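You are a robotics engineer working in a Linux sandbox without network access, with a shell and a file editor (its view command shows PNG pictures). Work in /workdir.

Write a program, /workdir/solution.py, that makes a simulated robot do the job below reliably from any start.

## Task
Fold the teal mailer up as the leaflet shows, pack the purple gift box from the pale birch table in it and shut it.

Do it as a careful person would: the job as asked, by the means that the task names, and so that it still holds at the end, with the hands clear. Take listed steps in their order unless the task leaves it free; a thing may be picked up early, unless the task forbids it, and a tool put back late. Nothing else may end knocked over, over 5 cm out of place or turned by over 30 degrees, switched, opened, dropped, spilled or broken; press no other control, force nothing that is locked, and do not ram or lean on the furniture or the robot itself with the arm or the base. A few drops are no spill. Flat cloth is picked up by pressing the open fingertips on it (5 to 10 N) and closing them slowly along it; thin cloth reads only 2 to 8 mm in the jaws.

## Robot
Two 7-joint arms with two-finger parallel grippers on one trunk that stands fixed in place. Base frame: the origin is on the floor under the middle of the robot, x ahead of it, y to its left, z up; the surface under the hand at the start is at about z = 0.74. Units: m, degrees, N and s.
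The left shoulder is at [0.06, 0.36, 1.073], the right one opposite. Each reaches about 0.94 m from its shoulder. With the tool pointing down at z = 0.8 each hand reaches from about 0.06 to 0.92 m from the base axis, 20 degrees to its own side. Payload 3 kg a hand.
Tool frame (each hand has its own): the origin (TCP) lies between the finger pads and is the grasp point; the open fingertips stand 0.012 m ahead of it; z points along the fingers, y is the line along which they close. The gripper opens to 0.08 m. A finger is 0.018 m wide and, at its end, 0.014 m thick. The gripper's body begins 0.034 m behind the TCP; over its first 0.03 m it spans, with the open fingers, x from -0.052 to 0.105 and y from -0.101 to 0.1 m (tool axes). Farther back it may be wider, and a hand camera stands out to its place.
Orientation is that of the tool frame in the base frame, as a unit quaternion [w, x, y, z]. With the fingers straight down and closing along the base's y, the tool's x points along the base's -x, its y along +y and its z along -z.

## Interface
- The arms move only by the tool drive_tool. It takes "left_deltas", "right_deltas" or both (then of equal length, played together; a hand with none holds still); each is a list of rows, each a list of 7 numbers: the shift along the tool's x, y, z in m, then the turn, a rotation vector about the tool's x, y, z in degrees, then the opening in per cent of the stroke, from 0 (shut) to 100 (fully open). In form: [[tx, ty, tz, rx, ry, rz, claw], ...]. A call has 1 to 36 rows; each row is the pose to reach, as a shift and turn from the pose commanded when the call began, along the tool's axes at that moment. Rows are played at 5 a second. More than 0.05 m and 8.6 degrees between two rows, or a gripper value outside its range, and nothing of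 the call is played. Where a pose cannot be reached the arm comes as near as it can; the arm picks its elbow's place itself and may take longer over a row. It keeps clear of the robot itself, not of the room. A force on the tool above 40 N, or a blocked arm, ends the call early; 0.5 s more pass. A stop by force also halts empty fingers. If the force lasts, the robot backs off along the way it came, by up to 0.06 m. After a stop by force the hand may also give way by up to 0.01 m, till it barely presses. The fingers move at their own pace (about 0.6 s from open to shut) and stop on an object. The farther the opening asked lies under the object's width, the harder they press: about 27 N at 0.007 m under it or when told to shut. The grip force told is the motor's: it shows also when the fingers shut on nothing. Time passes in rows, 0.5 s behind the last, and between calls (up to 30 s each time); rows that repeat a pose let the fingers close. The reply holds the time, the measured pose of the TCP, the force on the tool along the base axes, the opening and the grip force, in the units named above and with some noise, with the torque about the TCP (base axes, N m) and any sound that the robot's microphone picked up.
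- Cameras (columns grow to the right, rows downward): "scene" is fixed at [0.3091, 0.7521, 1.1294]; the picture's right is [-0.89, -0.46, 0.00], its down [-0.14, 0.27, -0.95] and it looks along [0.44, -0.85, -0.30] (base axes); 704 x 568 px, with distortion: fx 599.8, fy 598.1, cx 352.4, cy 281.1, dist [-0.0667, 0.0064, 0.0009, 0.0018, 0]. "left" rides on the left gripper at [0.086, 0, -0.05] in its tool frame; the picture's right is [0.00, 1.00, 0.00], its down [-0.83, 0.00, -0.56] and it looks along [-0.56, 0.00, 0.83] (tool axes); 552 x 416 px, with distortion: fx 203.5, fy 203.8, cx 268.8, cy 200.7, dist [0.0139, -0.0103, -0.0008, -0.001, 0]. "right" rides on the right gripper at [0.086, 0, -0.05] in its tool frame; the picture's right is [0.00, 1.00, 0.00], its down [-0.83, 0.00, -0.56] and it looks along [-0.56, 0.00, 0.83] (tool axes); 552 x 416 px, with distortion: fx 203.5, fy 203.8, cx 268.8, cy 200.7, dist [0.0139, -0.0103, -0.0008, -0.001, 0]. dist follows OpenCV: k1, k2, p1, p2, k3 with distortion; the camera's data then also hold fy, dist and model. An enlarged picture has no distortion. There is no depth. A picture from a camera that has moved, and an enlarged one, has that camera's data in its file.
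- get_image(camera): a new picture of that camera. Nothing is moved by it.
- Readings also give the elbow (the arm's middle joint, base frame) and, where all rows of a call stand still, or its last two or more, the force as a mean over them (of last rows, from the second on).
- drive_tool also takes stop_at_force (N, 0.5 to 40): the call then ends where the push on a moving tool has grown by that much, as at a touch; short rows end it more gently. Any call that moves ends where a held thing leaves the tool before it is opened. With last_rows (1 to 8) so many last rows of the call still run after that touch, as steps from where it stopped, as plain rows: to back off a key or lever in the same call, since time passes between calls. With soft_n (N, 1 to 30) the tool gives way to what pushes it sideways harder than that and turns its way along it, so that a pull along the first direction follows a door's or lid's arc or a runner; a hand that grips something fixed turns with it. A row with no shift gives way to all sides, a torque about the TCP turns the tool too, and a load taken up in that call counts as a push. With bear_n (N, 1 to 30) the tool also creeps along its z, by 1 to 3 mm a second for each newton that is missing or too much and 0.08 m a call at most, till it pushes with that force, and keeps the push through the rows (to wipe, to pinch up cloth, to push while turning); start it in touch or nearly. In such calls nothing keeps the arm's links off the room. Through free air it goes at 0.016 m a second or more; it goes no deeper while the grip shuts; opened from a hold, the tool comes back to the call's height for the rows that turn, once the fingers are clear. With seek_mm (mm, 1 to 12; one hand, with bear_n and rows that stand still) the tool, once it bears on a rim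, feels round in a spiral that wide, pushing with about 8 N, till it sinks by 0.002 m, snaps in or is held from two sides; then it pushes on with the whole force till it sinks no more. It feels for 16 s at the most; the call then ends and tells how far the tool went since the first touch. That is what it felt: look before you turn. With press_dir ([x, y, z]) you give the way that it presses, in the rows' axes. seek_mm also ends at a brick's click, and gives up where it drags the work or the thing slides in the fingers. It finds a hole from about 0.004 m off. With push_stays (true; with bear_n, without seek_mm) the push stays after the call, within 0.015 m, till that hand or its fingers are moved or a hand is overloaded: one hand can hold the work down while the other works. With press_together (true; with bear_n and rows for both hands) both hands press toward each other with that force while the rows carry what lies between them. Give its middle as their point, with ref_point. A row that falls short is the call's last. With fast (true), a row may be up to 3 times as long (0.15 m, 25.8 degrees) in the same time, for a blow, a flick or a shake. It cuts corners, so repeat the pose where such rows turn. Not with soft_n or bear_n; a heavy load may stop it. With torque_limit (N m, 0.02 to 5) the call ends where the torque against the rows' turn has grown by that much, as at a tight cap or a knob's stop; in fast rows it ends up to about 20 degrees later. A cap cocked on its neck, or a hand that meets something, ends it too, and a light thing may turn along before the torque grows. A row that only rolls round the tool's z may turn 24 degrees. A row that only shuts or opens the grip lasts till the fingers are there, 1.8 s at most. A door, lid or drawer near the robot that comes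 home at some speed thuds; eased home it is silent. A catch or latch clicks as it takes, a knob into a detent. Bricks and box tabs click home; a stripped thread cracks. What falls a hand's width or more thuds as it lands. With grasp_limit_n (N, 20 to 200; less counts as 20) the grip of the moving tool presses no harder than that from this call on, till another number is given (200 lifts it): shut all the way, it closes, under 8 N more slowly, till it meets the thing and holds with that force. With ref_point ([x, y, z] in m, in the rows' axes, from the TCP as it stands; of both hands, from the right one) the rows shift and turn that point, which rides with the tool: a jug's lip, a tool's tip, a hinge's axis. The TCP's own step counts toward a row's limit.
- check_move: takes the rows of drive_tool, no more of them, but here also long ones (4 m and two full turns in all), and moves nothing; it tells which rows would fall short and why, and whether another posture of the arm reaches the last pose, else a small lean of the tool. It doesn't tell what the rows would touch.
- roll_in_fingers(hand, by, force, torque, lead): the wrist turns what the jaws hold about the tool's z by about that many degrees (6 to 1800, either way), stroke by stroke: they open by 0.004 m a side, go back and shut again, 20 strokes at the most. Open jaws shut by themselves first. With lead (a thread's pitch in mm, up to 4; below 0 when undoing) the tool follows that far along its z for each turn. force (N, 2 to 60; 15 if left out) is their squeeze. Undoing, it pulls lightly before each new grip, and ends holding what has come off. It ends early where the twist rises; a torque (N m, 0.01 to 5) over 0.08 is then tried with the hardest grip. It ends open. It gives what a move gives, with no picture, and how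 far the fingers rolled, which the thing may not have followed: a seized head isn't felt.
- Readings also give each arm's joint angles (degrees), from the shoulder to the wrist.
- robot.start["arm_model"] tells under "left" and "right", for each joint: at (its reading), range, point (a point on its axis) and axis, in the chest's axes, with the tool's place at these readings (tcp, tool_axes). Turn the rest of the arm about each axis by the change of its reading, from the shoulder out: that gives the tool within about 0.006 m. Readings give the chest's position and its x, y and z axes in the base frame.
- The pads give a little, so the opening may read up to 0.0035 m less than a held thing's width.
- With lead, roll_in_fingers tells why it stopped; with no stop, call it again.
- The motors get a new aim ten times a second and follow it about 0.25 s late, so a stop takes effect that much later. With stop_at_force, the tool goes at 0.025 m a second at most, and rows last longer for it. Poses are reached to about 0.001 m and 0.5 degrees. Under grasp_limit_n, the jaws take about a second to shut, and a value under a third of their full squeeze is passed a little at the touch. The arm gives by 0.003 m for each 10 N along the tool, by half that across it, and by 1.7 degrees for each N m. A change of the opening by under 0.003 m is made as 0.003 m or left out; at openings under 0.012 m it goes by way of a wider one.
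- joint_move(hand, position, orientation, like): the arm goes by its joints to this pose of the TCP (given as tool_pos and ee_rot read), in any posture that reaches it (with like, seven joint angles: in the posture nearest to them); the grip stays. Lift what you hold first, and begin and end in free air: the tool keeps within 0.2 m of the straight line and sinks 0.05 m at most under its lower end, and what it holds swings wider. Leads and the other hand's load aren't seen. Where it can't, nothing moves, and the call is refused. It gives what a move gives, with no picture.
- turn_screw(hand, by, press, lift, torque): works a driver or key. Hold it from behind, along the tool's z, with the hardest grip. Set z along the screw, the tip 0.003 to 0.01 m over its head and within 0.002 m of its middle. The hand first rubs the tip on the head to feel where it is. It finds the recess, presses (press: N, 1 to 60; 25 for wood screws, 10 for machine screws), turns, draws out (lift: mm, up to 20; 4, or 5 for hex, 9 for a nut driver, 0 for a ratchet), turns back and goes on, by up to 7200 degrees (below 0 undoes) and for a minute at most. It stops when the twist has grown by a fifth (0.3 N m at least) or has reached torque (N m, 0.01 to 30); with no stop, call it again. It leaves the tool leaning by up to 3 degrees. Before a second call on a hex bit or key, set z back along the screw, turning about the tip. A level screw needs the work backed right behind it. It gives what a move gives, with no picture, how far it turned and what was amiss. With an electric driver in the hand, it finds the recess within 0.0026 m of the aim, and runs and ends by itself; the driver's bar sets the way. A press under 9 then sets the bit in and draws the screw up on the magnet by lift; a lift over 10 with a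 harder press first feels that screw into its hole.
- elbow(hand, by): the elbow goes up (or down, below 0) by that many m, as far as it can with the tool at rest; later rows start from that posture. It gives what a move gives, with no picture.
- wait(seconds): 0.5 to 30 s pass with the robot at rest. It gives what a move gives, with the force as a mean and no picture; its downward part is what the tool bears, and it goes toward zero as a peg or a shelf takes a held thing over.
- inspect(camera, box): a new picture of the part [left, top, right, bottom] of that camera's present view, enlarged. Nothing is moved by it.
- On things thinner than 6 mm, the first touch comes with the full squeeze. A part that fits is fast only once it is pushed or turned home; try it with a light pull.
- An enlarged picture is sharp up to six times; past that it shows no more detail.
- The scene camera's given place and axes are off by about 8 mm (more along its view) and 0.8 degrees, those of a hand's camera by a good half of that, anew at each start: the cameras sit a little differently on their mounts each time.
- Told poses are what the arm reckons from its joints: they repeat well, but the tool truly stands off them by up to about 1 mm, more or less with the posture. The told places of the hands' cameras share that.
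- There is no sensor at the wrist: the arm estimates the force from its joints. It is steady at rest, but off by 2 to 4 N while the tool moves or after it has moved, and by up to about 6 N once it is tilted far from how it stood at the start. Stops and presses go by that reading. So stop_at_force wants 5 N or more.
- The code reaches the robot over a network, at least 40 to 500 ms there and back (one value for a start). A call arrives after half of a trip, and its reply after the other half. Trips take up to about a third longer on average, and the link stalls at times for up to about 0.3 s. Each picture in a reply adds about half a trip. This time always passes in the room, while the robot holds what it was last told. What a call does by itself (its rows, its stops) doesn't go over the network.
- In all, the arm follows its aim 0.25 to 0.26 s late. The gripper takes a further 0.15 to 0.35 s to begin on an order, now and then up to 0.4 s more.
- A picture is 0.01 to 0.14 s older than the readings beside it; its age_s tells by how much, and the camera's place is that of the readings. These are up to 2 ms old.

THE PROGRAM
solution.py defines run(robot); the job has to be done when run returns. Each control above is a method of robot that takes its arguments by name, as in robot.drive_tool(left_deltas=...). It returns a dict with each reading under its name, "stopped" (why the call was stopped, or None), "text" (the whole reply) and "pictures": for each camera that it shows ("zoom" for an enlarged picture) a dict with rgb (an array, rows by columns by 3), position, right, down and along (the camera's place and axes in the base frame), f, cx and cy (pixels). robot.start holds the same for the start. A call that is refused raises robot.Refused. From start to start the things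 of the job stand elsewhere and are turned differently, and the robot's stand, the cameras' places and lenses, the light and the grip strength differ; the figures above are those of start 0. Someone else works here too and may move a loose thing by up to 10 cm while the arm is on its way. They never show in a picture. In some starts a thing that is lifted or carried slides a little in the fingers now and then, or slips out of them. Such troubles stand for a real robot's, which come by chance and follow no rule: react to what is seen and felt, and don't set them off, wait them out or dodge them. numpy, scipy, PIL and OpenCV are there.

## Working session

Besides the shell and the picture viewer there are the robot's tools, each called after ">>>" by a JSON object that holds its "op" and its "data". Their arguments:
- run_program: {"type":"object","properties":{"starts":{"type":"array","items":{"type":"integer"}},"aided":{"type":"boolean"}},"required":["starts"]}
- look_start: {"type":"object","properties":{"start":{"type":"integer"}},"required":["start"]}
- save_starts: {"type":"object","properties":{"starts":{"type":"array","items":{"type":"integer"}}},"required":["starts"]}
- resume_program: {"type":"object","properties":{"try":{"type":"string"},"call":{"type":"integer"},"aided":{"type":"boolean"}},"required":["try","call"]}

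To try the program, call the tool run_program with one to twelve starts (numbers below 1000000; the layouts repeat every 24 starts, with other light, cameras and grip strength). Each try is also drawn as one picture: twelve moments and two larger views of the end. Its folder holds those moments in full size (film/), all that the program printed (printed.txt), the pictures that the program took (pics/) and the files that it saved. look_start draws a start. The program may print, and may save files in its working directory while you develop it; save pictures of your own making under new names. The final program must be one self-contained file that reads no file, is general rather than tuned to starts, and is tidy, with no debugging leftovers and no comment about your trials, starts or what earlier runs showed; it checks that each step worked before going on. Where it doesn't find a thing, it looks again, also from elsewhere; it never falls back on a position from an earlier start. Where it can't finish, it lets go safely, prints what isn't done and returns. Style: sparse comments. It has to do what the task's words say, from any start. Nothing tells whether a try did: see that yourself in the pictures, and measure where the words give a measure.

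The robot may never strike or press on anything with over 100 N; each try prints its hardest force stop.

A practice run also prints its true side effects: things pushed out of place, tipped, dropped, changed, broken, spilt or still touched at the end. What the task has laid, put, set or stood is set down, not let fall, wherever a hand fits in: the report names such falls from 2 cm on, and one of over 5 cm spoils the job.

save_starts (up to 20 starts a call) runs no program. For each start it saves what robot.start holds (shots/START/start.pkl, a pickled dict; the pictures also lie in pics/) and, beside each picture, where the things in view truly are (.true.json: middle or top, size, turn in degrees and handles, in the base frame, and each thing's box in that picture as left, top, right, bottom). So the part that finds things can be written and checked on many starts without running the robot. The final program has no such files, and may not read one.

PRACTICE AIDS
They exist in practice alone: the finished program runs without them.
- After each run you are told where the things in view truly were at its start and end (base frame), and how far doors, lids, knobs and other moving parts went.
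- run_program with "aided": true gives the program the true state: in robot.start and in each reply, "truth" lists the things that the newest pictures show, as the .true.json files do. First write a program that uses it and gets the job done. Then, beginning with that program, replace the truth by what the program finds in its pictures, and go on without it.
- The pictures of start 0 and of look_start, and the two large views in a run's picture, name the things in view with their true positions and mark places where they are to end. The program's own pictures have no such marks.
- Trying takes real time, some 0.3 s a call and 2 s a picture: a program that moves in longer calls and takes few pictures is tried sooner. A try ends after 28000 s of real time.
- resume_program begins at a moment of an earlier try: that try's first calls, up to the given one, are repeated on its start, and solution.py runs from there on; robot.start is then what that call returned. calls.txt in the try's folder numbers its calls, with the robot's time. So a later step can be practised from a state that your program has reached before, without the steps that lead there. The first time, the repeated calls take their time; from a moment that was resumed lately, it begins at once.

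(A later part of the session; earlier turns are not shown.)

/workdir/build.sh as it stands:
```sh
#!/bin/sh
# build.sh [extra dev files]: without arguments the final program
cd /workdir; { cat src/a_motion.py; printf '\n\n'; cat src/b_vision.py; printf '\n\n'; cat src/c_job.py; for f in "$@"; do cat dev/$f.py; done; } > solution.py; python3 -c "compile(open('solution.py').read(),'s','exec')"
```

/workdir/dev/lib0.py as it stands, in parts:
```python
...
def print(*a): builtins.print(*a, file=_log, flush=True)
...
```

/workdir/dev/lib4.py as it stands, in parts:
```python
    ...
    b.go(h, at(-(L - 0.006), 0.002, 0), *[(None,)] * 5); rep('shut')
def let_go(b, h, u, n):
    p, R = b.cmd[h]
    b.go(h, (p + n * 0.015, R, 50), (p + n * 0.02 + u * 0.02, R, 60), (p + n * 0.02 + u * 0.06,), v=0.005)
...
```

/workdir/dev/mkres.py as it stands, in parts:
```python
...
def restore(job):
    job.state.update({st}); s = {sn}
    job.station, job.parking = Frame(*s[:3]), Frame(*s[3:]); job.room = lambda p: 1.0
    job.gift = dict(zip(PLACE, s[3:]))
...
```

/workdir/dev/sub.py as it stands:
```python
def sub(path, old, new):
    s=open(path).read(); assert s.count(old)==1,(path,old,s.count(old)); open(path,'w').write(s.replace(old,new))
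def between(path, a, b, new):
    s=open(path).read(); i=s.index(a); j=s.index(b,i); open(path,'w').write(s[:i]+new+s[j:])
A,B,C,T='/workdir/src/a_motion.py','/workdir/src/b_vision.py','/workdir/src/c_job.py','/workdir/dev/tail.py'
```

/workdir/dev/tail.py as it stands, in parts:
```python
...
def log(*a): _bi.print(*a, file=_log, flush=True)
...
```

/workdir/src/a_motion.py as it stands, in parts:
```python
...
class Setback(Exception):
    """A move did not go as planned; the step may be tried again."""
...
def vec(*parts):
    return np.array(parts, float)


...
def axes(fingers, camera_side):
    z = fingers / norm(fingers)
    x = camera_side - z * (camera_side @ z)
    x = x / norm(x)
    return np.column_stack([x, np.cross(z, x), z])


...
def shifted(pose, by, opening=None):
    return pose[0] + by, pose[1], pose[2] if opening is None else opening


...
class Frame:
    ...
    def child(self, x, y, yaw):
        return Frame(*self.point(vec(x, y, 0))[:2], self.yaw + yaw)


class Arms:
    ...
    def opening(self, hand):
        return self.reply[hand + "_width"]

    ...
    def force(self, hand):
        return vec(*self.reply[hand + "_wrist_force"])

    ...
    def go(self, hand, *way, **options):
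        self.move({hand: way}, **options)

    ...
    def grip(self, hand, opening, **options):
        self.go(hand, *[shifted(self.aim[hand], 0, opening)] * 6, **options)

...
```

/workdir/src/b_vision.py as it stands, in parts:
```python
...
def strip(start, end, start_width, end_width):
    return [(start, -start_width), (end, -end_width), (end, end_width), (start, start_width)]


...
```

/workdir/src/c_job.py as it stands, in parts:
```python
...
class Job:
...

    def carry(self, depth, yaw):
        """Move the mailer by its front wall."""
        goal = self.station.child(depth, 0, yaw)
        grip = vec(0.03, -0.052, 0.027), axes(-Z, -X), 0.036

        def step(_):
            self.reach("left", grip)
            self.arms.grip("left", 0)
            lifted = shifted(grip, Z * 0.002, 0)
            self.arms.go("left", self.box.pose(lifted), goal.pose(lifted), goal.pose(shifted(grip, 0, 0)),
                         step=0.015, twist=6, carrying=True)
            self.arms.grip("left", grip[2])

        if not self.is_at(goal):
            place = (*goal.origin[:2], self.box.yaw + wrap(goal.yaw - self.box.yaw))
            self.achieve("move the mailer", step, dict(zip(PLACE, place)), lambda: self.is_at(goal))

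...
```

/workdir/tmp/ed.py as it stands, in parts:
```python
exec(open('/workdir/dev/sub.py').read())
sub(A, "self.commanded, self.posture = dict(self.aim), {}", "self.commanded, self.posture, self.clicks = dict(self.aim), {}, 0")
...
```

>>> {"op": "resume_program", "data": {"try": "087_start24", "call": 125, "aided": true}}

```text
start 24: the program ran to its end; ended at 2505 s after 1250 calls; force stops 0; side effects: none; picture: runs/091_start24/film.png
truly, at the start (base frame, m): teal mailer middle [0.604, 0.042, 0.741], turned -89.0 degrees; gift box middle [0.67, -0.192, 0.75], turned -89.0 degrees; teal mailer inside top [0.608, 0.042, 0.742], turned -89.0 degrees; gift box middle [0.69, -0.28, 0.75], turned 3.0 degrees; teal mailer left inner wall middle [0.602, 0.198, 0.741], turned to 0.0 degrees (shut 90.0, open 0.0); teal mailer left wall top middle [0.602, 0.174, 0.741], turned to 0.0 degrees (shut 90.0, open 0.0); teal mailer left front ear middle [0.531, 0.146, 0.741], turned to -0.0 degrees (shut 90.0, open 0.0); teal mailer right inner wall middle [0.605, -0.114, 0.741], turned to 0.0 degrees (shut 90.0, open 0.0); teal mailer left outer wall middle [0.603, 0.15, 0.741], turned to -0.0 degrees (shut 90.0, open 0.0); teal mailer right wall top middle [0.605, -0.091, 0.741], turned to 0.0 degrees (shut 90.0, open 0.0); teal mailer right outer wall middle [0.605, -0.066, 0.741], turned to -0.0 degrees (shut 90.0, open 0.0); teal mailer right back ear middle [0.676, -0.063, 0.741], turned to 0.0 degrees (shut 90.0, open 0.0); teal mailer right front ear middle [0.533, -0.064, 0.741], turned to -0.0 degrees (shut 90.0, open 0.0); teal mailer left back ear middle [0.674, 0.147, 0.741], turned to 0.0 degrees (shut 90.0, open 0.0); gift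 box middle [0.69, 0.4, 0.75], turned 5.0 degrees; teal mailer front wall middle [0.531, 0.041, 0.741], turned to 0.0 degrees (shut 90.0, open 0.0)
truly, at the end (base frame, m): teal mailer middle [0.537, -0.028, 0.741], turned -90.0 degrees; gift box middle [0.554, -0.38, 0.75], turned -87.0 degrees; teal mailer inside top [0.541, -0.028, 0.742], turned -90.0 degrees; teal mailer front wall middle [0.484, -0.028, 0.763], turned to 83.3 degrees (shut 90.0, open 0.0); teal mailer right front ear middle [0.505, -0.115, 0.764], turned to 80.7 degrees (shut 90.0, open 0.0); teal mailer left front ear middle [0.505, 0.058, 0.764], turned to 83.4 degrees (shut 90.0, open 0.0); teal mailer back wall middle [0.597, -0.028, 0.761], turned to 66.5 degrees (shut 90.0, open 0.0); teal mailer right outer wall middle [0.538, -0.136, 0.741], turned to 0.3 degrees (shut 90.0, open 0.0); teal mailer right back ear middle [0.577, -0.113, 0.768], turned to 85.7 degrees (shut 90.0, open 0.0); teal mailer left outer wall middle [0.537, 0.08, 0.741], turned to 0.2 degrees (shut 90.0, open 0.0); teal mailer left back ear middle [0.577, 0.058, 0.768], turned to 83.3 degrees (shut 90.0, open 0.0); teal mailer right wall top middle [0.538, -0.16, 0.741], turned to -0.1 degrees (shut 90.0, open 0.0); teal mailer left wall top middle [0.537, 0.104, 0.741], turned to -0.1 degrees (shut 90.0, open 0.0); teal mailer right inner wall middle [0.538, -0.184, 0.741], turned to 0.0 degrees (shut 90.0, open 0.0); teal mailer lid middle [0.643, -0.028, 0.815], turned to -24.5 degrees (shut 90.0, open 0.0); teal mailer left inner wall middle [0.537, 0.128, 0.741], turned to 0.1 degrees (shut 90.0, open 0.0)
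truly, parts that move: teal mailer left inner wall turns from 90 (shut) to 0 (open) degrees: 0 at the start, 0 to 0.2 on the way, 0.1 at the end; teal mailer left wall top turns from 90 (shut) to 0 (open) degrees: 0 at the start, -0.2 to 0.1 on the way, -0.1 at the end; teal mailer left front ear turns from 90 (shut) to 0 (open) degrees: -0 at the start, -6.6 to 142.8 on the way, 83.4 at the end; teal mailer right inner wall turns from 90 (shut) to 0 (open) degrees: 0 at the start, 0 to 0.2 on the way, 0 at the end; teal mailer left outer wall turns from 90 (shut) to 0 (open) degrees: -0 at the start, -0 to 0.6 on the way, 0.2 at the end; teal mailer right wall top turns from 90 (shut) to 0 (open) degrees: 0 at the start, -0.2 to 0 on the way, -0.1 at the end; teal mailer right outer wall turns from 90 (shut) to 0 (open) degrees: -0 at the start, -0 to 0.8 on the way, 0.3 at the end; teal mailer right back ear turns from 90 (shut) to 0 (open) degrees: 0 at the start, 0 to 146.6 on the way, 85.7 at the end
Done 1247 2504.5
```

```bash
cd /workdir; grep "probe" runs/091_start24/log.txt | tail -22
```

```text
   probe CAUGHT 143 (0.003, 200) 0.0033 0.4 8.9 after wipe 28.1
   probe CAUGHT 147 (0.003, 200) 0.0033 0.4 8.799999999999999 after wipe 25.0
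   probe CAUGHT 148 (0.002, 200) 0.0024 0.1 5.3999999999999995 after wipe 23.5
   probe CAUGHT 149 (0.002, 20) 0.0037 0.0 6.7 after wipe 26.6
   probe CAUGHT 152 (0.002, 200) 0.002 1.7 6.800000000000001 after wipe 0.1
   probe CAUGHT 186 (0.0012, 20) 0.0018 16.7 6.5 after wipe 1.3
   probe CAUGHT 190 (0.0012, 20) 0.0018 16.6 8.8 after wipe 1.8
   probe CAUGHT 199 (0.003, 200) 0.0033 0.2 8.5 after wipe 29.3
   probe CAUGHT 205 (0.002, 20) 0.002 2.6 8.9 after wipe 28.8
   probe CAUGHT 207 (0.003, 200) 0.0033 0.2 7.9 after wipe 25.8
   probe CAUGHT 208 (0.002, 200) 0.0026 0.1 8.299999999999999 after wipe 26.3
   probe CAUGHT 210 (0.0012, 20) 0.0015 17.4 5.1 after wipe 24.5
   probe CAUGHT 212 (0.002, 200) 0.0024 0.1 8.700000000000001 after wipe 28.4
   probe CAUGHT 214 (0.0012, 20) 0.0018 16.9 4.8 after wipe 22.1
   probe CAUGHT 215 (0.003, 200) 0.0033 0.1 4.6 after wipe 24.8
   probe CAUGHT 217 (0.002, 20) 0.0022 0.8 9.4 after wipe 29.4
   probe CAUGHT 218 (0.0012, 20) 0.0018 17.8 6.6 after wipe 27.5
   probe CAUGHT 219 (0.003, 200) 0.0033 0.1 7.500000000000001 after wipe 1.6
   probe (0.002, 200) [0.0022 1.2983 0.2167] [0.002 0.    0.   ]
   probe (0.002, 20) [0.0025 1.24   0.1667] [0.0018 0.     0.    ]
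   probe (0.0012, 20) [ 0.0019 16.8483  0.15  ] [ 0.0015 15.7     0.    ]
   probe (0.003, 200) [0.0036 0.2317 0.25  ] [0.0033 0.     0.    ]
```

```bash
cd /workdir; python3 - <<'EOF'
import numpy as np,re
rng=np.random.default_rng(1)
off=[(rng.uniform(-0.002, 0.002), rng.uniform(-0.003, 0.003), rng.uniform(0, 0.005)) for n in range(240)]
for run in ("090","091"):
    print(run)
    for l in open(f'runs/{run}_start24/log.txt'):
        if 'CAUGHT' in l:
            n=int(l.split()[2]); print(n, np.round(np.array(off[n])*1000,1), l.split("CAUGHT")[1].strip())
EOF
grep -n "" runs/091_start24/log.txt | sed -n 1,24p | cut -c1-200
```

```text
090
0 [0.  2.7 0.7] 0 0 0.0015 28.2 8.2 after wipe 27.9
4 [-0.7  1.7  1.5] 4 0 0.0018 28.1 7.800000000000001 after wipe 24.9
32 [-1.6  0.8  1.9] 32 0 0.0015 28.3 7.0 after wipe 1.9
60 [ 1.  -0.3  1. ] 60 0 0.0015 28.6 9.1 after wipe 1.1
76 [-1.8 -2.   1. ] 76 0 0.0018 28.1 8.700000000000001 after wipe 23.5
80 [-1.5 -0.8  0.5] 80 0 0.0015 28.2 6.1 after wipe 1.5
84 [-0.3  1.1  0.8] 84 0 0.0018 27.8 9.0 after wipe 26.8
86 [-1.1 -0.5  2.3] 86 0 0.0018 28.5 8.700000000000001 after wipe 25.9
88 [ 1.3 -2.6  0.5] 88 0 0.0018 28.2 8.1 after wipe 28.5
93 [-1.5 -0.2  0.5] 93 1 0.0015 16.9 6.7 after wipe 22.8
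94 [0.5 0.7 0.2] 94 0 0.0015 27.8 9.1 after wipe 0.0
104 [ 0.5 -1.5  2. ] 104 0 0.0018 27.9 9.799999999999999 after wipe 29.1
109 [-1.8 -2.6  0.4] 109 1 0.0018 16.8 6.6 after wipe 1.2
128 [-1.2 -0.1  1.9] 128 0 0.0015 28.6 8.0 after wipe 0.7
143 [-1.4 -1.3  2.1] 143 1 0.0018 16.9 8.899999999999999 after wipe 0.6
146 [-1.6 -0.6  0.7] 146 0 0.0018 27.9 6.6000000000000005 after wipe 0.7
152 [0.2 2.6 0. ] 152 0 0.0018 28.0 7.4 after wipe 30.8
091
0 [0.  2.7 0.7] 0 (0.002, 200) 0.002 2.8 7.0 after wipe 1.4
3 [-1.9  1.5  2.7] 3 (0.003, 200) 0.0033 0.0 8.1 after wipe 24.8
4 [-0.7  1.7  1.5] 4 (0.002, 200) 0.0022 0.6 9.5 after wipe 30.4
5 [-0.2 -2.2  2. ] 5 (0.002, 20) 0.0022 0.4 7.199999999999999 after wipe 28.3
23 [ 1.9 -2.1  2.4] 23 (0.003, 200) 0.0033 0.2 9.1 after wipe 28.3
24 [ 1.6 -0.5  2.9] 24 (0.002, 200) 0.0026 0.1 7.1000000000000005 after wipe 25.9
27 [-1.   1.6  1.1] 27 (0.003, 200) 0.0033 0.5 9.299999999999999 after wipe 27.3
29 [-1.3 -0.7  1.6] 29 (0.002, 20) 0.0022 0.8 6.6000000000000005 after wipe 25.7
31 [-2.  -1.4  2.1] 31 (0.003, 200) 0.0033 0.3 9.1 after wipe 27.6
32 [-1.6  0.8  1.9] 32 (0.002, 200) 0.0022 0.2 6.9 after wipe 28.9
35 [-0.6  0.3  1. ] 35 (0.003, 200) 0.0033 0.2 8.8 after wipe 27.8
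36 [ 2.  -1.5  1.3] 36 (0.002, 200) 0.0024 0.0 8.0 after wipe 25.3
47 [-0.  -1.7  0.7] 47 (0.003, 200) 0.0033 0.4 8.9 after wipe 29.7
48 [0.  1.7 1.5] 48 (0.002, 200) 0.0026 0.1 7.1000000000000005 after wipe 27.3
49 [1.1 0.2 0.7] 49 (0.002, 20) 0.0033 0.0 8.2 after wipe 31.0
59 [-0.   2.8  1.4] 59 (0.003, 200) 0.0035 0.9 8.7 after wipe 26.8
65 [-0.2 -0.8  2.4] 65 (0.002, 20) 0.002 1.8 7.0 after wipe 27.7
74 [-1.4  0.1  0.7] 74 (0.0012, 20) 0.0018 16.6 6.6 after wipe 1.2
76 [-1.8 -2.   1. ] 76 (0.002, 200) 0.0022 1.6 4.8 after wipe 1.4
80 [-1.5 -0.8  0.5] 80 (0.002, 200) 0.0022 2.7 6.4 after wipe 22.8
81 [ 0.4 -1.4  1.3] 81 (0.002, 20) 0.002 1.9 6.1 after wipe 0.8
86 [-1.1 -0.5  2.3] 86 (0.0012, 20) 0.0018 16.9 8.2 after wipe 25.3
93 [-1.5 -0.2  0.5] 93 (0.002, 20) 0.002 2.2 9.4 after wipe 28.1
94 [0.5 0.7 0.2] 94 (0.0012, 20) 0.0018 16.7 8.9 after wipe 27.8
96 [0.7 1.2 0.8] 96 (0.002, 200) 0.002 2.9 8.9 after wipe 26.2
109 [-1.8 -2.6  0.4] 109 (0.002, 20) 0.0018 1.3 9.0 after wipe 0.4
118 [-1.3 -0.1  1.9] 118 (0.0012, 20) 0.0015 16.9 6.6 after wipe 22.9
123 [ 0.5 -0.7  3.4] 123 (0.003, 200) 0.0033 0.2 5.1 after wipe 24.8
131 [ 1.9 -0.6  1.5] 131 (0.003, 200) 0.0033 0.1 7.300000000000001 after wipe -0.2
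143 [-1.4 -1.3  2.1] 143 (0.003, 200) 0.0033 0.4 8.9 after wipe 28.1
147 [0.2 0.4 0.7] 147 (0.003, 200) 0.0033 0.4 8.799999999999999 after wipe 25.0
148 [0.9 0.3 2.1] 148 (0.002, 200) 0.0024 0.1 5.3999999999999995 after wipe 23.5
149 [1.7 2.1 1.1] 149 (0.002, 20) 0.0037 0.0 6.7 after wipe 26.6
152 [0.2 2.6 0. ] 152 (0.002, 200) 0.002 1.7 6.800000000000001 after wipe 0.1
186 [-1.3 -2.6  0.4] 186 (0.0012, 20) 0.0018 16.7 6.5 after wipe 1.3
190 [-0.3  2.2  1.9] 190 (0.0012, 20) 0.0018 16.6 8.8 after wipe 1.8
199 [-1.1 -0.9  1.9] 199 (0.003, 200) 0.0033 0.2 8.5 after wipe 29.3
205 [0.4 0.  0.2] 205 (0.002, 20) 0.002 2.6 8.9 after wipe 28.8
207 [-0.3 -3.   1.1] 207 (0.003, 200) 0.0033 0.2 7.9 after wipe 25.8
208 [ 1. -2.  1.] 208 (0.002, 200) 0.0026 0.1 8.299999999999999 after wipe 26.3
210 [-1.1  0.6  2.6] 210 (0.0012, 20) 0.0015 17.4 5.1 after wipe 24.5
212 [-1.1 -0.   0.5] 212 (0.002, 200) 0.0024 0.1 8.700000000000001 after wipe 28.4
214 [-0.1 -1.2  2.9] 214 (0.0012, 20) 0.0018 16.9 4.8 after wipe 22.1
215 [-0.5 -2.3  2.6] 215 (0.003, 200) 0.0033 0.1 4.6 after wipe 24.8
217 [-0.5 -1.5  0.6] 217 (0.002, 20) 0.0022 0.8 9.4 after wipe 29.4
218 [-0.3  1.8  1.2] 218 (0.0012, 20) 0.0018 17.8 6.6 after wipe 27.5
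219 [1.4 1.3 1. ] 219 (0.003, 200) 0.0033 0.1 7.500000000000001 after wipe 1.6
1:#1 t=335.2 drive n=1 l p=[ 0.4867 -0.0291  0.7674] F=[-0.3, 0.5, 1.2] w=0.0365 g=0.2 q=[-19  69  65 113 -78  60  -4] 
2:#2 t=337.5 drive n=6 l p=[ 0.4872 -0.0294  0.768 ] F=[0.3, 0.2, 2.8] w=0.002 g=2.8 q=[-19  69  65 113 -78  60  -4] 
3:#3 t=338.7 drive n=2 l p=[ 0.4869 -0.0292  0.768 ] F=[-0.2, 0.8, 1.8] w=0.002 g=2.3 q=[-19  69  65 113 -78  60  -4] 
4:#4 t=341.0 drive n=6 l p=[ 0.4869 -0.0293  0.768 ] F=[-0.4, 0.7, 1.1] w=0.0359 g=0.1 q=[-19  69  65 113 -78  60  -4] 
5:#5 t=342.2 drive n=2 l p=[ 0.4865 -0.0293  0.7666] F=[-2.3, 2.8, 8.1] w=0.0363 g=0.3 q=[-19  69  65 113 -78  60  -4] 
6:#6 t=344.1 drive n=6 l p=[ 0.4865 -0.0294  0.7557] F=[0.3, 0.0, 1.4] w=0.0359 g=0.0 q=[-18  70  64 112 -79  59  -4] 
7:   probe CAUGHT 0 (0.002, 200) 0.002 2.8 7.0 after wipe 1.4
8:#7 t=345.1 drive n=1 l p=[ 0.4881 -0.033   0.7693] F=[-0.6, 0.2, -0.6] w=0.0359 g=0.1 q=[-19  68  65 112 -78  60  -4] 
9:#8 t=349.2 drive n=6 l p=[ 0.4882 -0.0331  0.7693] F=[-0.6, -0.1, -0.5] w=0.002 g=0.5 q=[-19  68  65 112 -78  60  -4] 
10:#9 t=350.4 drive n=2 l p=[ 0.4882 -0.0332  0.7694] F=[-1.1, 0.1, -0.3] w=0.0022 g=1.2 q=[-19  68  65 112 -78  59  -4] 
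11:#10 t=352.7 drive n=6 l p=[ 0.4882 -0.0332  0.7694] F=[-1.0, -0.2, -0.5] w=0.0361 g=0.1 q=[-19  68  65 112 -78  59  -4] 
12:#11 t=353.9 drive n=2 l p=[ 0.4886 -0.0332  0.7651] F=[-0.8, -0.6, -0.1] w=0.0361 g=0.0 q=[-18  69  64 112 -78  59  -4] 
13:#12 t=354.8 drive n=1 l p=[ 0.4879 -0.0326  0.7697] F=[0.1, -0.7, -0.1] w=0.0361 g=0.1 q=[-19  68  65 113 -78  59  -4] 
14:#13 t=358.1 drive n=6 l p=[ 0.4877 -0.0329  0.7697] F=[0.0, -0.4, -0.2] w=0.002 g=17.4 q=[-19  68  65 113 -78  59  -4] 
15:#14 t=359.3 drive n=2 l p=[ 0.4877 -0.0329  0.7699] F=[0.1, 0.2, -0.5] w=0.002 g=16.8 q=[-19  68  65 113 -77  59  -4] 
16:#15 t=361.6 drive n=6 l p=[ 0.4877 -0.0329  0.7699] F=[0.0, -0.1, -0.7] w=0.0359 g=0.1 q=[-19  68  65 113 -77  59  -4] 
17:#16 t=362.8 drive n=2 l p=[ 0.4883 -0.033   0.7657] F=[0.1, -0.8, -0.3] w=0.0359 g=0.1 q=[-19  69  65 112 -78  60  -4] 
18:#17 t=363.7 drive n=1 l p=[ 0.4842 -0.0306  0.7692] F=[0.3, -0.2, -0.1] w=0.0359 g=0.1 q=[-19  69  65 114 -78  60  -4] 
19:#18 t=366.2 drive n=6 l p=[ 0.4845 -0.0305  0.7695] F=[0.6, -0.1, 0.3] w=0.0033 g=0.0 q=[-19  69  65 113 -78  60  -4] 
20:#19 t=367.4 drive n=2 l p=[ 0.4844 -0.0305  0.7695] F=[0.5, -0.3, 0.5] w=0.0033 g=0.0 q=[-19  69  65 113 -78  60  -4] 
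21:#20 t=369.7 drive n=6 l p=[ 0.4844 -0.0305  0.7695] F=[0.4, -0.4, 0.4] w=0.0363 g=0.1 q=[-19  68  65 114 -78  60  -4] 
22:#21 t=370.9 drive n=2 l p=[ 0.4847 -0.0306  0.7691] F=[-1.0, 2.9, 8.5] w=0.0361 g=0.0 q=[-19  68  65 114 -79  59  -3] 
23:#22 t=372.8 drive n=6 l p=[ 0.4852 -0.0309  0.769 ] F=[-3.8, 5.8, 24.8] w=0.0354 g=0.1 q=[-19  68  65 114 -79  59  -3] 
24:   probe CAUGHT 3 (0.003, 200) 0.0033 0.0 8.1 after wipe 24.8
```

```bash
cd /workdir; cat > dev/x.py <<'EOF'
def main(job):
    restore(job)
    A = job.arms; rng = np.random.default_rng(1)
    A.aim["left"] = A.commanded["left"] = shifted(A.aim["left"], 0, 0.036)
    home = A.aim["left"]; count = {}
    for n in range(200):
        dz = rng.uniform(0.005, 0.013); mode = int(dz * 500)
        p = shifted(home, vec(rng.uniform(-0.002, 0.002), rng.uniform(-0.003, 0.003), dz))
        try:
            A.go("left", p); A.grip("left", 0); w, g = A.opening("left"), A.reply["left_finger_force"]
            A.go("left", shifted(p, Z * 0.002, 0), shifted(p, 0, 0), carrying=True)
            A.grip("left", 0.036); f0 = A.force("left")[2]
            A.go("left", *[shifted(p, -Z * 0.004)] * 2); f = A.force("left")[2] - f0
            if f > 4:
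                A.go("left", *[shifted(p, -Z * 0.012)] * 3, step=0.002); log("   probe CAUGHT", n, dz, w, g, f, "after wipe", A.force("left")[2])
            count.setdefault(mode, []).append((w, g, f > 4))
        except Setback as s: log("   probe setback", n, s)
    for m in sorted(count): log("   probe", m, len(count[m]), np.mean(count[m], 0), np.min(count[m], 0))
EOF
./build.sh tail res x
```

```text
(no output)
```

>>> {"op": "resume_program", "data": {"try": "087_start24", "call": 125, "aided": true}}

```text
start 24: the program ran to its end; ended at 1950 s after 1005 calls; force stops 0; side effects: none; picture: runs/092_start24/film.png
truly, at the start (base frame, m): teal mailer middle [0.604, 0.042, 0.741], turned -89.0 degrees; gift box middle [0.67, -0.192, 0.75], turned -89.0 degrees; teal mailer inside top [0.608, 0.042, 0.742], turned -89.0 degrees; gift box middle [0.69, -0.28, 0.75], turned 3.0 degrees; teal mailer left inner wall middle [0.602, 0.198, 0.741], turned to 0.0 degrees (shut 90.0, open 0.0); teal mailer left wall top middle [0.602, 0.174, 0.741], turned to 0.0 degrees (shut 90.0, open 0.0); teal mailer left front ear middle [0.531, 0.146, 0.741], turned to -0.0 degrees (shut 90.0, open 0.0); teal mailer right inner wall middle [0.605, -0.114, 0.741], turned to 0.0 degrees (shut 90.0, open 0.0); teal mailer left outer wall middle [0.603, 0.15, 0.741], turned to -0.0 degrees (shut 90.0, open 0.0); teal mailer right wall top middle [0.605, -0.091, 0.741], turned to 0.0 degrees (shut 90.0, open 0.0); teal mailer right outer wall middle [0.605, -0.066, 0.741], turned to -0.0 degrees (shut 90.0, open 0.0); teal mailer right back ear middle [0.676, -0.063, 0.741], turned to 0.0 degrees (shut 90.0, open 0.0); teal mailer right front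 ear middle [0.533, -0.064, 0.741], turned to -0.0 degrees (shut 90.0, open 0.0); teal mailer left back ear middle [0.674, 0.147, 0.741], turned to 0.0 degrees (shut 90.0, open 0.0); gift box middle [0.69, 0.4, 0.75], turned 5.0 degrees; teal mailer front wall middle [0.531, 0.041, 0.741], turned to 0.0 degrees (shut 90.0, open 0.0)
truly, at the end (base frame, m): teal mailer middle [0.537, -0.007, 0.741], turned -90.0 degrees; gift box middle [0.554, -0.38, 0.75], turned -87.0 degrees; teal mailer inside top [0.541, -0.007, 0.742], turned -90.0 degrees; teal mailer front wall middle [0.484, -0.007, 0.763], turned to 83.3 degrees (shut 90.0, open 0.0); teal mailer right front ear middle [0.505, -0.094, 0.764], turned to 80.8 degrees (shut 90.0, open 0.0); teal mailer right outer wall middle [0.538, -0.115, 0.741], turned to 0.3 degrees (shut 90.0, open 0.0); teal mailer right back ear middle [0.577, -0.092, 0.768], turned to 85.3 degrees (shut 90.0, open 0.0); teal mailer left front ear middle [0.505, 0.079, 0.764], turned to 83.5 degrees (shut 90.0, open 0.0); teal mailer back wall middle [0.597, -0.007, 0.761], turned to 65.9 degrees (shut 90.0, open 0.0); teal mailer right wall top middle [0.538, -0.139, 0.741], turned to -0.1 degrees (shut 90.0, open 0.0); teal mailer right inner wall middle [0.538, -0.163, 0.741], turned to 0.1 degrees (shut 90.0, open 0.0); teal mailer left back ear middle [0.576, 0.079, 0.768], turned to 82.8 degrees (shut 90.0, open 0.0); teal mailer left outer wall middle [0.537, 0.101, 0.741], turned to 0.0 degrees (shut 90.0, open 0.0); teal mailer lid middle [0.644, -0.007, 0.814], turned to -24.6 degrees (shut 90.0, open 0.0); teal mailer left wall top middle [0.537, 0.125, 0.741], turned to -0.2 degrees (shut 90.0, open 0.0); teal mailer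 right lid wing middle [0.646, -0.1, 0.816], turned to -0.0 degrees (shut 90.0, open 0.0)
truly, parts that move: teal mailer left inner wall turns from 90 (shut) to 0 (open) degrees: 0 at the start, 0 to 0 on the way, 0 at the end; teal mailer left wall top turns from 90 (shut) to 0 (open) degrees: 0 at the start, -0.2 to 0 on the way, -0.2 at the end; teal mailer left front ear turns from 90 (shut) to 0 (open) degrees: -0 at the start, -0 to 84.1 on the way, 83.5 at the end; teal mailer right inner wall turns from 90 (shut) to 0 (open) degrees: 0 at the start, 0 to 0.1 on the way, 0.1 at the end; teal mailer left outer wall turns from 90 (shut) to 0 (open) degrees: -0 at the start, -0 to 0.3 on the way, 0 at the end; teal mailer right wall top turns from 90 (shut) to 0 (open) degrees: 0 at the start, -0.2 to 0 on the way, -0.1 at the end; teal mailer right outer wall turns from 90 (shut) to 0 (open) degrees: -0 at the start, -0 to 0.3 on the way, 0.3 at the end; teal mailer right back ear turns from 90 (shut) to 0 (open) degrees: 0 at the start, 0 to 86.6 on the way, 85.3 at the end
Done 1002 1949.7
```

```bash
cd /workdir; grep "probe" runs/092_start24/log.txt | tail -22
```

```text
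   probe CAUGHT 6 0.006627641925409197 0.0018 28.3 8.700000000000001 after wipe 25.9
   probe CAUGHT 22 0.0067217453373037885 0.0018 28.1 8.0 after wipe 0.3
   probe 2 26 [ 0.002  27.9654  0.    ] [ 0.002 27.1    0.   ]
   probe 3 53 [ 0.0019 27.9943  0.0377] [ 0.0015 27.3     0.    ]
   probe 4 41 [ 0.002  28.1073  0.    ] [ 0.002 27.4    0.   ]
   probe 5 53 [ 0.002  28.0396  0.    ] [ 0.0015 27.4     0.    ]
   probe 6 27 [ 0.0016 28.0778  0.    ] [ 0.0015 27.5     0.    ]
```

```bash
cd /workdir; cat > dev/x.py <<'EOF'
def main(job):
    restore(job)
    A = job.arms; rng = np.random.default_rng(2)
    A.aim["left"] = A.commanded["left"] = shifted(A.aim["left"], 0, 0.036)
    home = A.aim["left"]; count = {}
    for n in range(400):
        dz = rng.uniform(0.009, 0.017) if n < 320 else rng.uniform(0.000, 0.0025); mode = int(dz * 500)
        p = shifted(home, vec(rng.uniform(-0.002, 0.002), rng.uniform(-0.003, 0.003), dz))
        try:
            A.go("left", p); seq = []
            for k in range(5):
                A.go("left", *[shifted(p, 0, 0)] * 6 + [p] * 6); f0 = A.force("left")[2]
                A.go("left", *[shifted(p, -Z * 0.004)] * 2); f = A.force("left")[2] - f0
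                seq.append(round(f, 1))
                if f < 4: break
            if len(seq) > 1: log("   probe CAUGHT", n, dz, seq)
            count.setdefault(mode, []).append((len(seq) > 1, f))
        except Setback as s: log("   probe setback", n, s)
    for m in sorted(count): log("   probe", m, len(count[m]), np.mean(count[m], 0), np.max(count[m], 0))
EOF
./build.sh tail res x
```

```text
(no output)
```

>>> {"op": "resume_program", "data": {"try": "087_start24", "call": 125, "aided": true}}

```text
start 24: the program ran to its end; ended at 2947 s after 1269 calls; force stops 0; side effects: none; picture: runs/093_start24/film.png
truly, at the start (base frame, m): teal mailer middle [0.604, 0.042, 0.741], turned -89.0 degrees; gift box middle [0.67, -0.192, 0.75], turned -89.0 degrees; teal mailer inside top [0.608, 0.042, 0.742], turned -89.0 degrees; gift box middle [0.69, -0.28, 0.75], turned 3.0 degrees; teal mailer left inner wall middle [0.602, 0.198, 0.741], turned to 0.0 degrees (shut 90.0, open 0.0); teal mailer left wall top middle [0.602, 0.174, 0.741], turned to 0.0 degrees (shut 90.0, open 0.0); teal mailer left front ear middle [0.531, 0.146, 0.741], turned to -0.0 degrees (shut 90.0, open 0.0); teal mailer right inner wall middle [0.605, -0.114, 0.741], turned to 0.0 degrees (shut 90.0, open 0.0); teal mailer left outer wall middle [0.603, 0.15, 0.741], turned to -0.0 degrees (shut 90.0, open 0.0); teal mailer right wall top middle [0.605, -0.091, 0.741], turned to 0.0 degrees (shut 90.0, open 0.0); teal mailer right outer wall middle [0.605, -0.066, 0.741], turned to -0.0 degrees (shut 90.0, open 0.0); teal mailer right back ear middle [0.676, -0.063, 0.741], turned to 0.0 degrees (shut 90.0, open 0.0); teal mailer right front ear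 middle [0.533, -0.064, 0.741], turned to -0.0 degrees (shut 90.0, open 0.0); teal mailer left back ear middle [0.674, 0.147, 0.741], turned to 0.0 degrees (shut 90.0, open 0.0); gift box middle [0.69, 0.4, 0.75], turned 5.0 degrees; teal mailer front wall middle [0.531, 0.041, 0.741], turned to 0.0 degrees (shut 90.0, open 0.0)
truly, at the end (base frame, m): teal mailer middle [0.536, -0.002, 0.741], turned -90.0 degrees; gift box middle [0.554, -0.38, 0.75], turned -87.0 degrees; teal mailer inside top [0.54, -0.001, 0.742], turned -90.0 degrees; teal mailer front wall middle [0.483, -0.002, 0.763], turned to 83.3 degrees (shut 90.0, open 0.0); teal mailer right front ear middle [0.505, -0.089, 0.764], turned to 80.6 degrees (shut 90.0, open 0.0); teal mailer right outer wall middle [0.537, -0.109, 0.741], turned to 0.1 degrees (shut 90.0, open 0.0); teal mailer right back ear middle [0.576, -0.087, 0.768], turned to 85.1 degrees (shut 90.0, open 0.0); teal mailer back wall middle [0.596, -0.001, 0.761], turned to 67.4 degrees (shut 90.0, open 0.0); teal mailer left front ear middle [0.504, 0.084, 0.764], turned to 83.4 degrees (shut 90.0, open 0.0); teal mailer right wall top middle [0.537, -0.134, 0.741], turned to -0.1 degrees (shut 90.0, open 0.0); teal mailer right inner wall middle [0.537, -0.157, 0.741], turned to 0.1 degrees (shut 90.0, open 0.0); teal mailer left back ear middle [0.575, 0.085, 0.768], turned to 82.6 degrees (shut 90.0, open 0.0); teal mailer left outer wall middle [0.536, 0.106, 0.741], turned to 0.1 degrees (shut 90.0, open 0.0); teal mailer lid middle [0.641, -0.001, 0.816], turned to -24.4 degrees (shut 90.0, open 0.0); teal mailer left wall top middle [0.536, 0.131, 0.741], turned to -0.0 degrees (shut 90.0, open 0.0); teal mailer right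 lid wing middle [0.643, -0.094, 0.817], turned to -0.0 degrees (shut 90.0, open 0.0)
truly, parts that move: teal mailer left inner wall turns from 90 (shut) to 0 (open) degrees: 0 at the start, 0 to 0.2 on the way, 0.2 at the end; teal mailer left wall top turns from 90 (shut) to 0 (open) degrees: 0 at the start, -0.2 to 0 on the way, -0 at the end; teal mailer left front ear turns from 90 (shut) to 0 (open) degrees: -0 at the start, -0 to 84.1 on the way, 83.4 at the end; teal mailer right inner wall turns from 90 (shut) to 0 (open) degrees: 0 at the start, 0 to 0.1 on the way, 0.1 at the end; teal mailer left outer wall turns from 90 (shut) to 0 (open) degrees: -0 at the start, -0 to 0.5 on the way, 0.1 at the end; teal mailer right wall top turns from 90 (shut) to 0 (open) degrees: 0 at the start, -0.2 to 0 on the way, -0.1 at the end; teal mailer right outer wall turns from 90 (shut) to 0 (open) degrees: -0 at the start, -0 to 0.4 on the way, 0.1 at the end; teal mailer right back ear turns from 90 (shut) to 0 (open) degrees: 0 at the start, 0 to 86.6 on the way, 85.1 at the end
Done 1266 2946.9
```

```bash
cd /workdir; grep "probe" runs/093_start24/log.txt | tail -42
```

```text
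   probe CAUGHT 320 0.0023473649461883098 [np.float64(8.3), np.float64(-0.1)]
   probe CAUGHT 324 0.0004911004416336107 [np.float64(6.1), np.float64(5.6), np.float64(0.7)]
   probe CAUGHT 327 0.002088929315356546 [np.float64(8.7), np.float64(6.8), np.float64(0.2)]
   probe CAUGHT 332 0.0017987683394791799 [np.float64(9.0), np.float64(0.3)]
   probe CAUGHT 346 0.0003512918781413399 [np.float64(6.7), np.float64(6.4), np.float64(6.2), np.float64(6.4), np.float64(6.3)]
   probe CAUGHT 348 0.002007690903992808 [np.float64(8.7), np.float64(0.6)]
   probe CAUGHT 353 0.00039449312813706535 [np.float64(8.7), np.float64(6.7), np.float64(4.8), np.float64(-0.2)]
   probe CAUGHT 370 0.0018183210276129542 [np.float64(9.2), np.float64(8.6), np.float64(0.5)]
   probe CAUGHT 378 0.0018536189982110412 [np.float64(8.6), np.float64(0.5)]
   probe CAUGHT 379 0.000298844516728467 [np.float64(7.7), np.float64(0.5)]
   probe CAUGHT 380 0.0006322718112665729 [np.float64(8.3), np.float64(6.9), np.float64(0.3)]
   probe CAUGHT 383 0.00042233149187606485 [np.float64(8.9), np.float64(8.1), np.float64(8.2), np.float64(7.4), np.float64(7.1)]
   probe CAUGHT 384 0.0007484032861064194 [np.float64(9.4), np.float64(0.0)]
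   probe CAUGHT 385 0.00045805609679253236 [np.float64(8.0), np.float64(7.7), np.float64(0.3)]
   probe CAUGHT 390 0.002263828460498727 [np.float64(8.8), np.float64(0.1)]
   probe CAUGHT 393 0.0007609857414393378 [np.float64(8.9), np.float64(8.7), np.float64(6.9), np.float64(0.4)]
   probe CAUGHT 396 0.0021115242923855273 [np.float64(9.2), np.float64(0.5)]
   probe CAUGHT 397 0.002056050360629211 [np.float64(8.9), np.float64(-0.3)]
   probe 0 57 [0.2105 0.5333] [1.  7.1]
   probe 1 23 [0.2609 0.3609] [1. 1.]
   probe 4 33 [0.     0.2848] [0.  1.2]
   probe 5 89 [0.     0.2989] [0.  1.1]
   probe 6 78 [0.     0.2615] [0.  0.9]
   probe 7 84 [0.     0.3833] [0.  1.6]
   probe 8 36 [0.     0.3917] [0. 1.]
```

```bash
cd /workdir; python3 - <<'EOF'
exec(open('/workdir/dev/sub.py').read())
s=open(C).read()
if "def let_go" not in s:
    sub(C, '''    def carry(self, depth, yaw):
        """Move the mailer by its front wall."""
        goal = self.station.child(depth, 0, yaw)
        grip = vec(0.03, -0.052, 0.027), axes(-Z, -X), 0.036
''', '''    def let_go_of_wall(self, opening):
        """Open the left hand and dip it a little: if that takes force, the card is caught on a finger and is gripped anew."""
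        held = self.arms.aim["left"]
        for _ in range(8):
            self.arms.grip("left", opening)
            free = self.arms.force("left")[2]
            self.arms.go("left", *[shifted(held, -Z * 0.004, opening)] * 2)
            if self.arms.force("left")[2] < free + 4:
                return
            self.arms.go("left", *[held] * 6)
        raise Setback("the front wall is caught on a finger")

    def carry(self, depth, yaw):
        """Move the mailer by its front wall."""
        goal = self.station.child(depth, 0, yaw)
        grip = vec(0.03, -0.052, 0.039), axes(-Z, -X), 0.036
''')
    sub(C, '''            self.arms.grip("left", grip[2])
''', '''            self.let_go_of_wall(grip[2])
''')
EOF
sed -n '/def let_go_of_wall/,/def gift_grasp/p' src/c_job.py; ./build.sh tail; awk 'length>132' src/*.py
```

```text
    def let_go_of_wall(self, opening):
        """Open the left hand and dip it a little: if that takes force, the card is caught on a finger and is gripped anew."""
        held = self.arms.aim["left"]
        for _ in range(8):
            self.arms.grip("left", opening)
            free = self.arms.force("left")[2]
            self.arms.go("left", *[shifted(held, -Z * 0.004, opening)] * 2)
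            if self.arms.force("left")[2] < free + 4:
                return
            self.arms.go("left", *[held] * 6)
        raise Setback("the front wall is caught on a finger")

    def carry(self, depth, yaw):
        """Move the mailer by its front wall."""
        goal = self.station.child(depth, 0, yaw)
        grip = vec(0.03, -0.052, 0.039), axes(-Z, -X), 0.036

        def step(_):
            self.reach("left", grip)
            self.arms.grip("left", 0)
            lifted = shifted(grip, Z * 0.002, 0)
            self.arms.go("left", self.box.pose(lifted), goal.pose(lifted), goal.pose(shifted(grip, 0, 0)),
                         step=0.015, twist=6, carrying=True)
            self.let_go_of_wall(grip[2])

        if not self.is_at(goal):
            place = (*goal.origin[:2], self.box.yaw + wrap(goal.yaw - self.box.yaw))
            self.achieve("move the mailer", step, dict(zip(PLACE, place)), lambda: self.is_at(goal))

    def gift_grasp(self, gift, height, opening):
```

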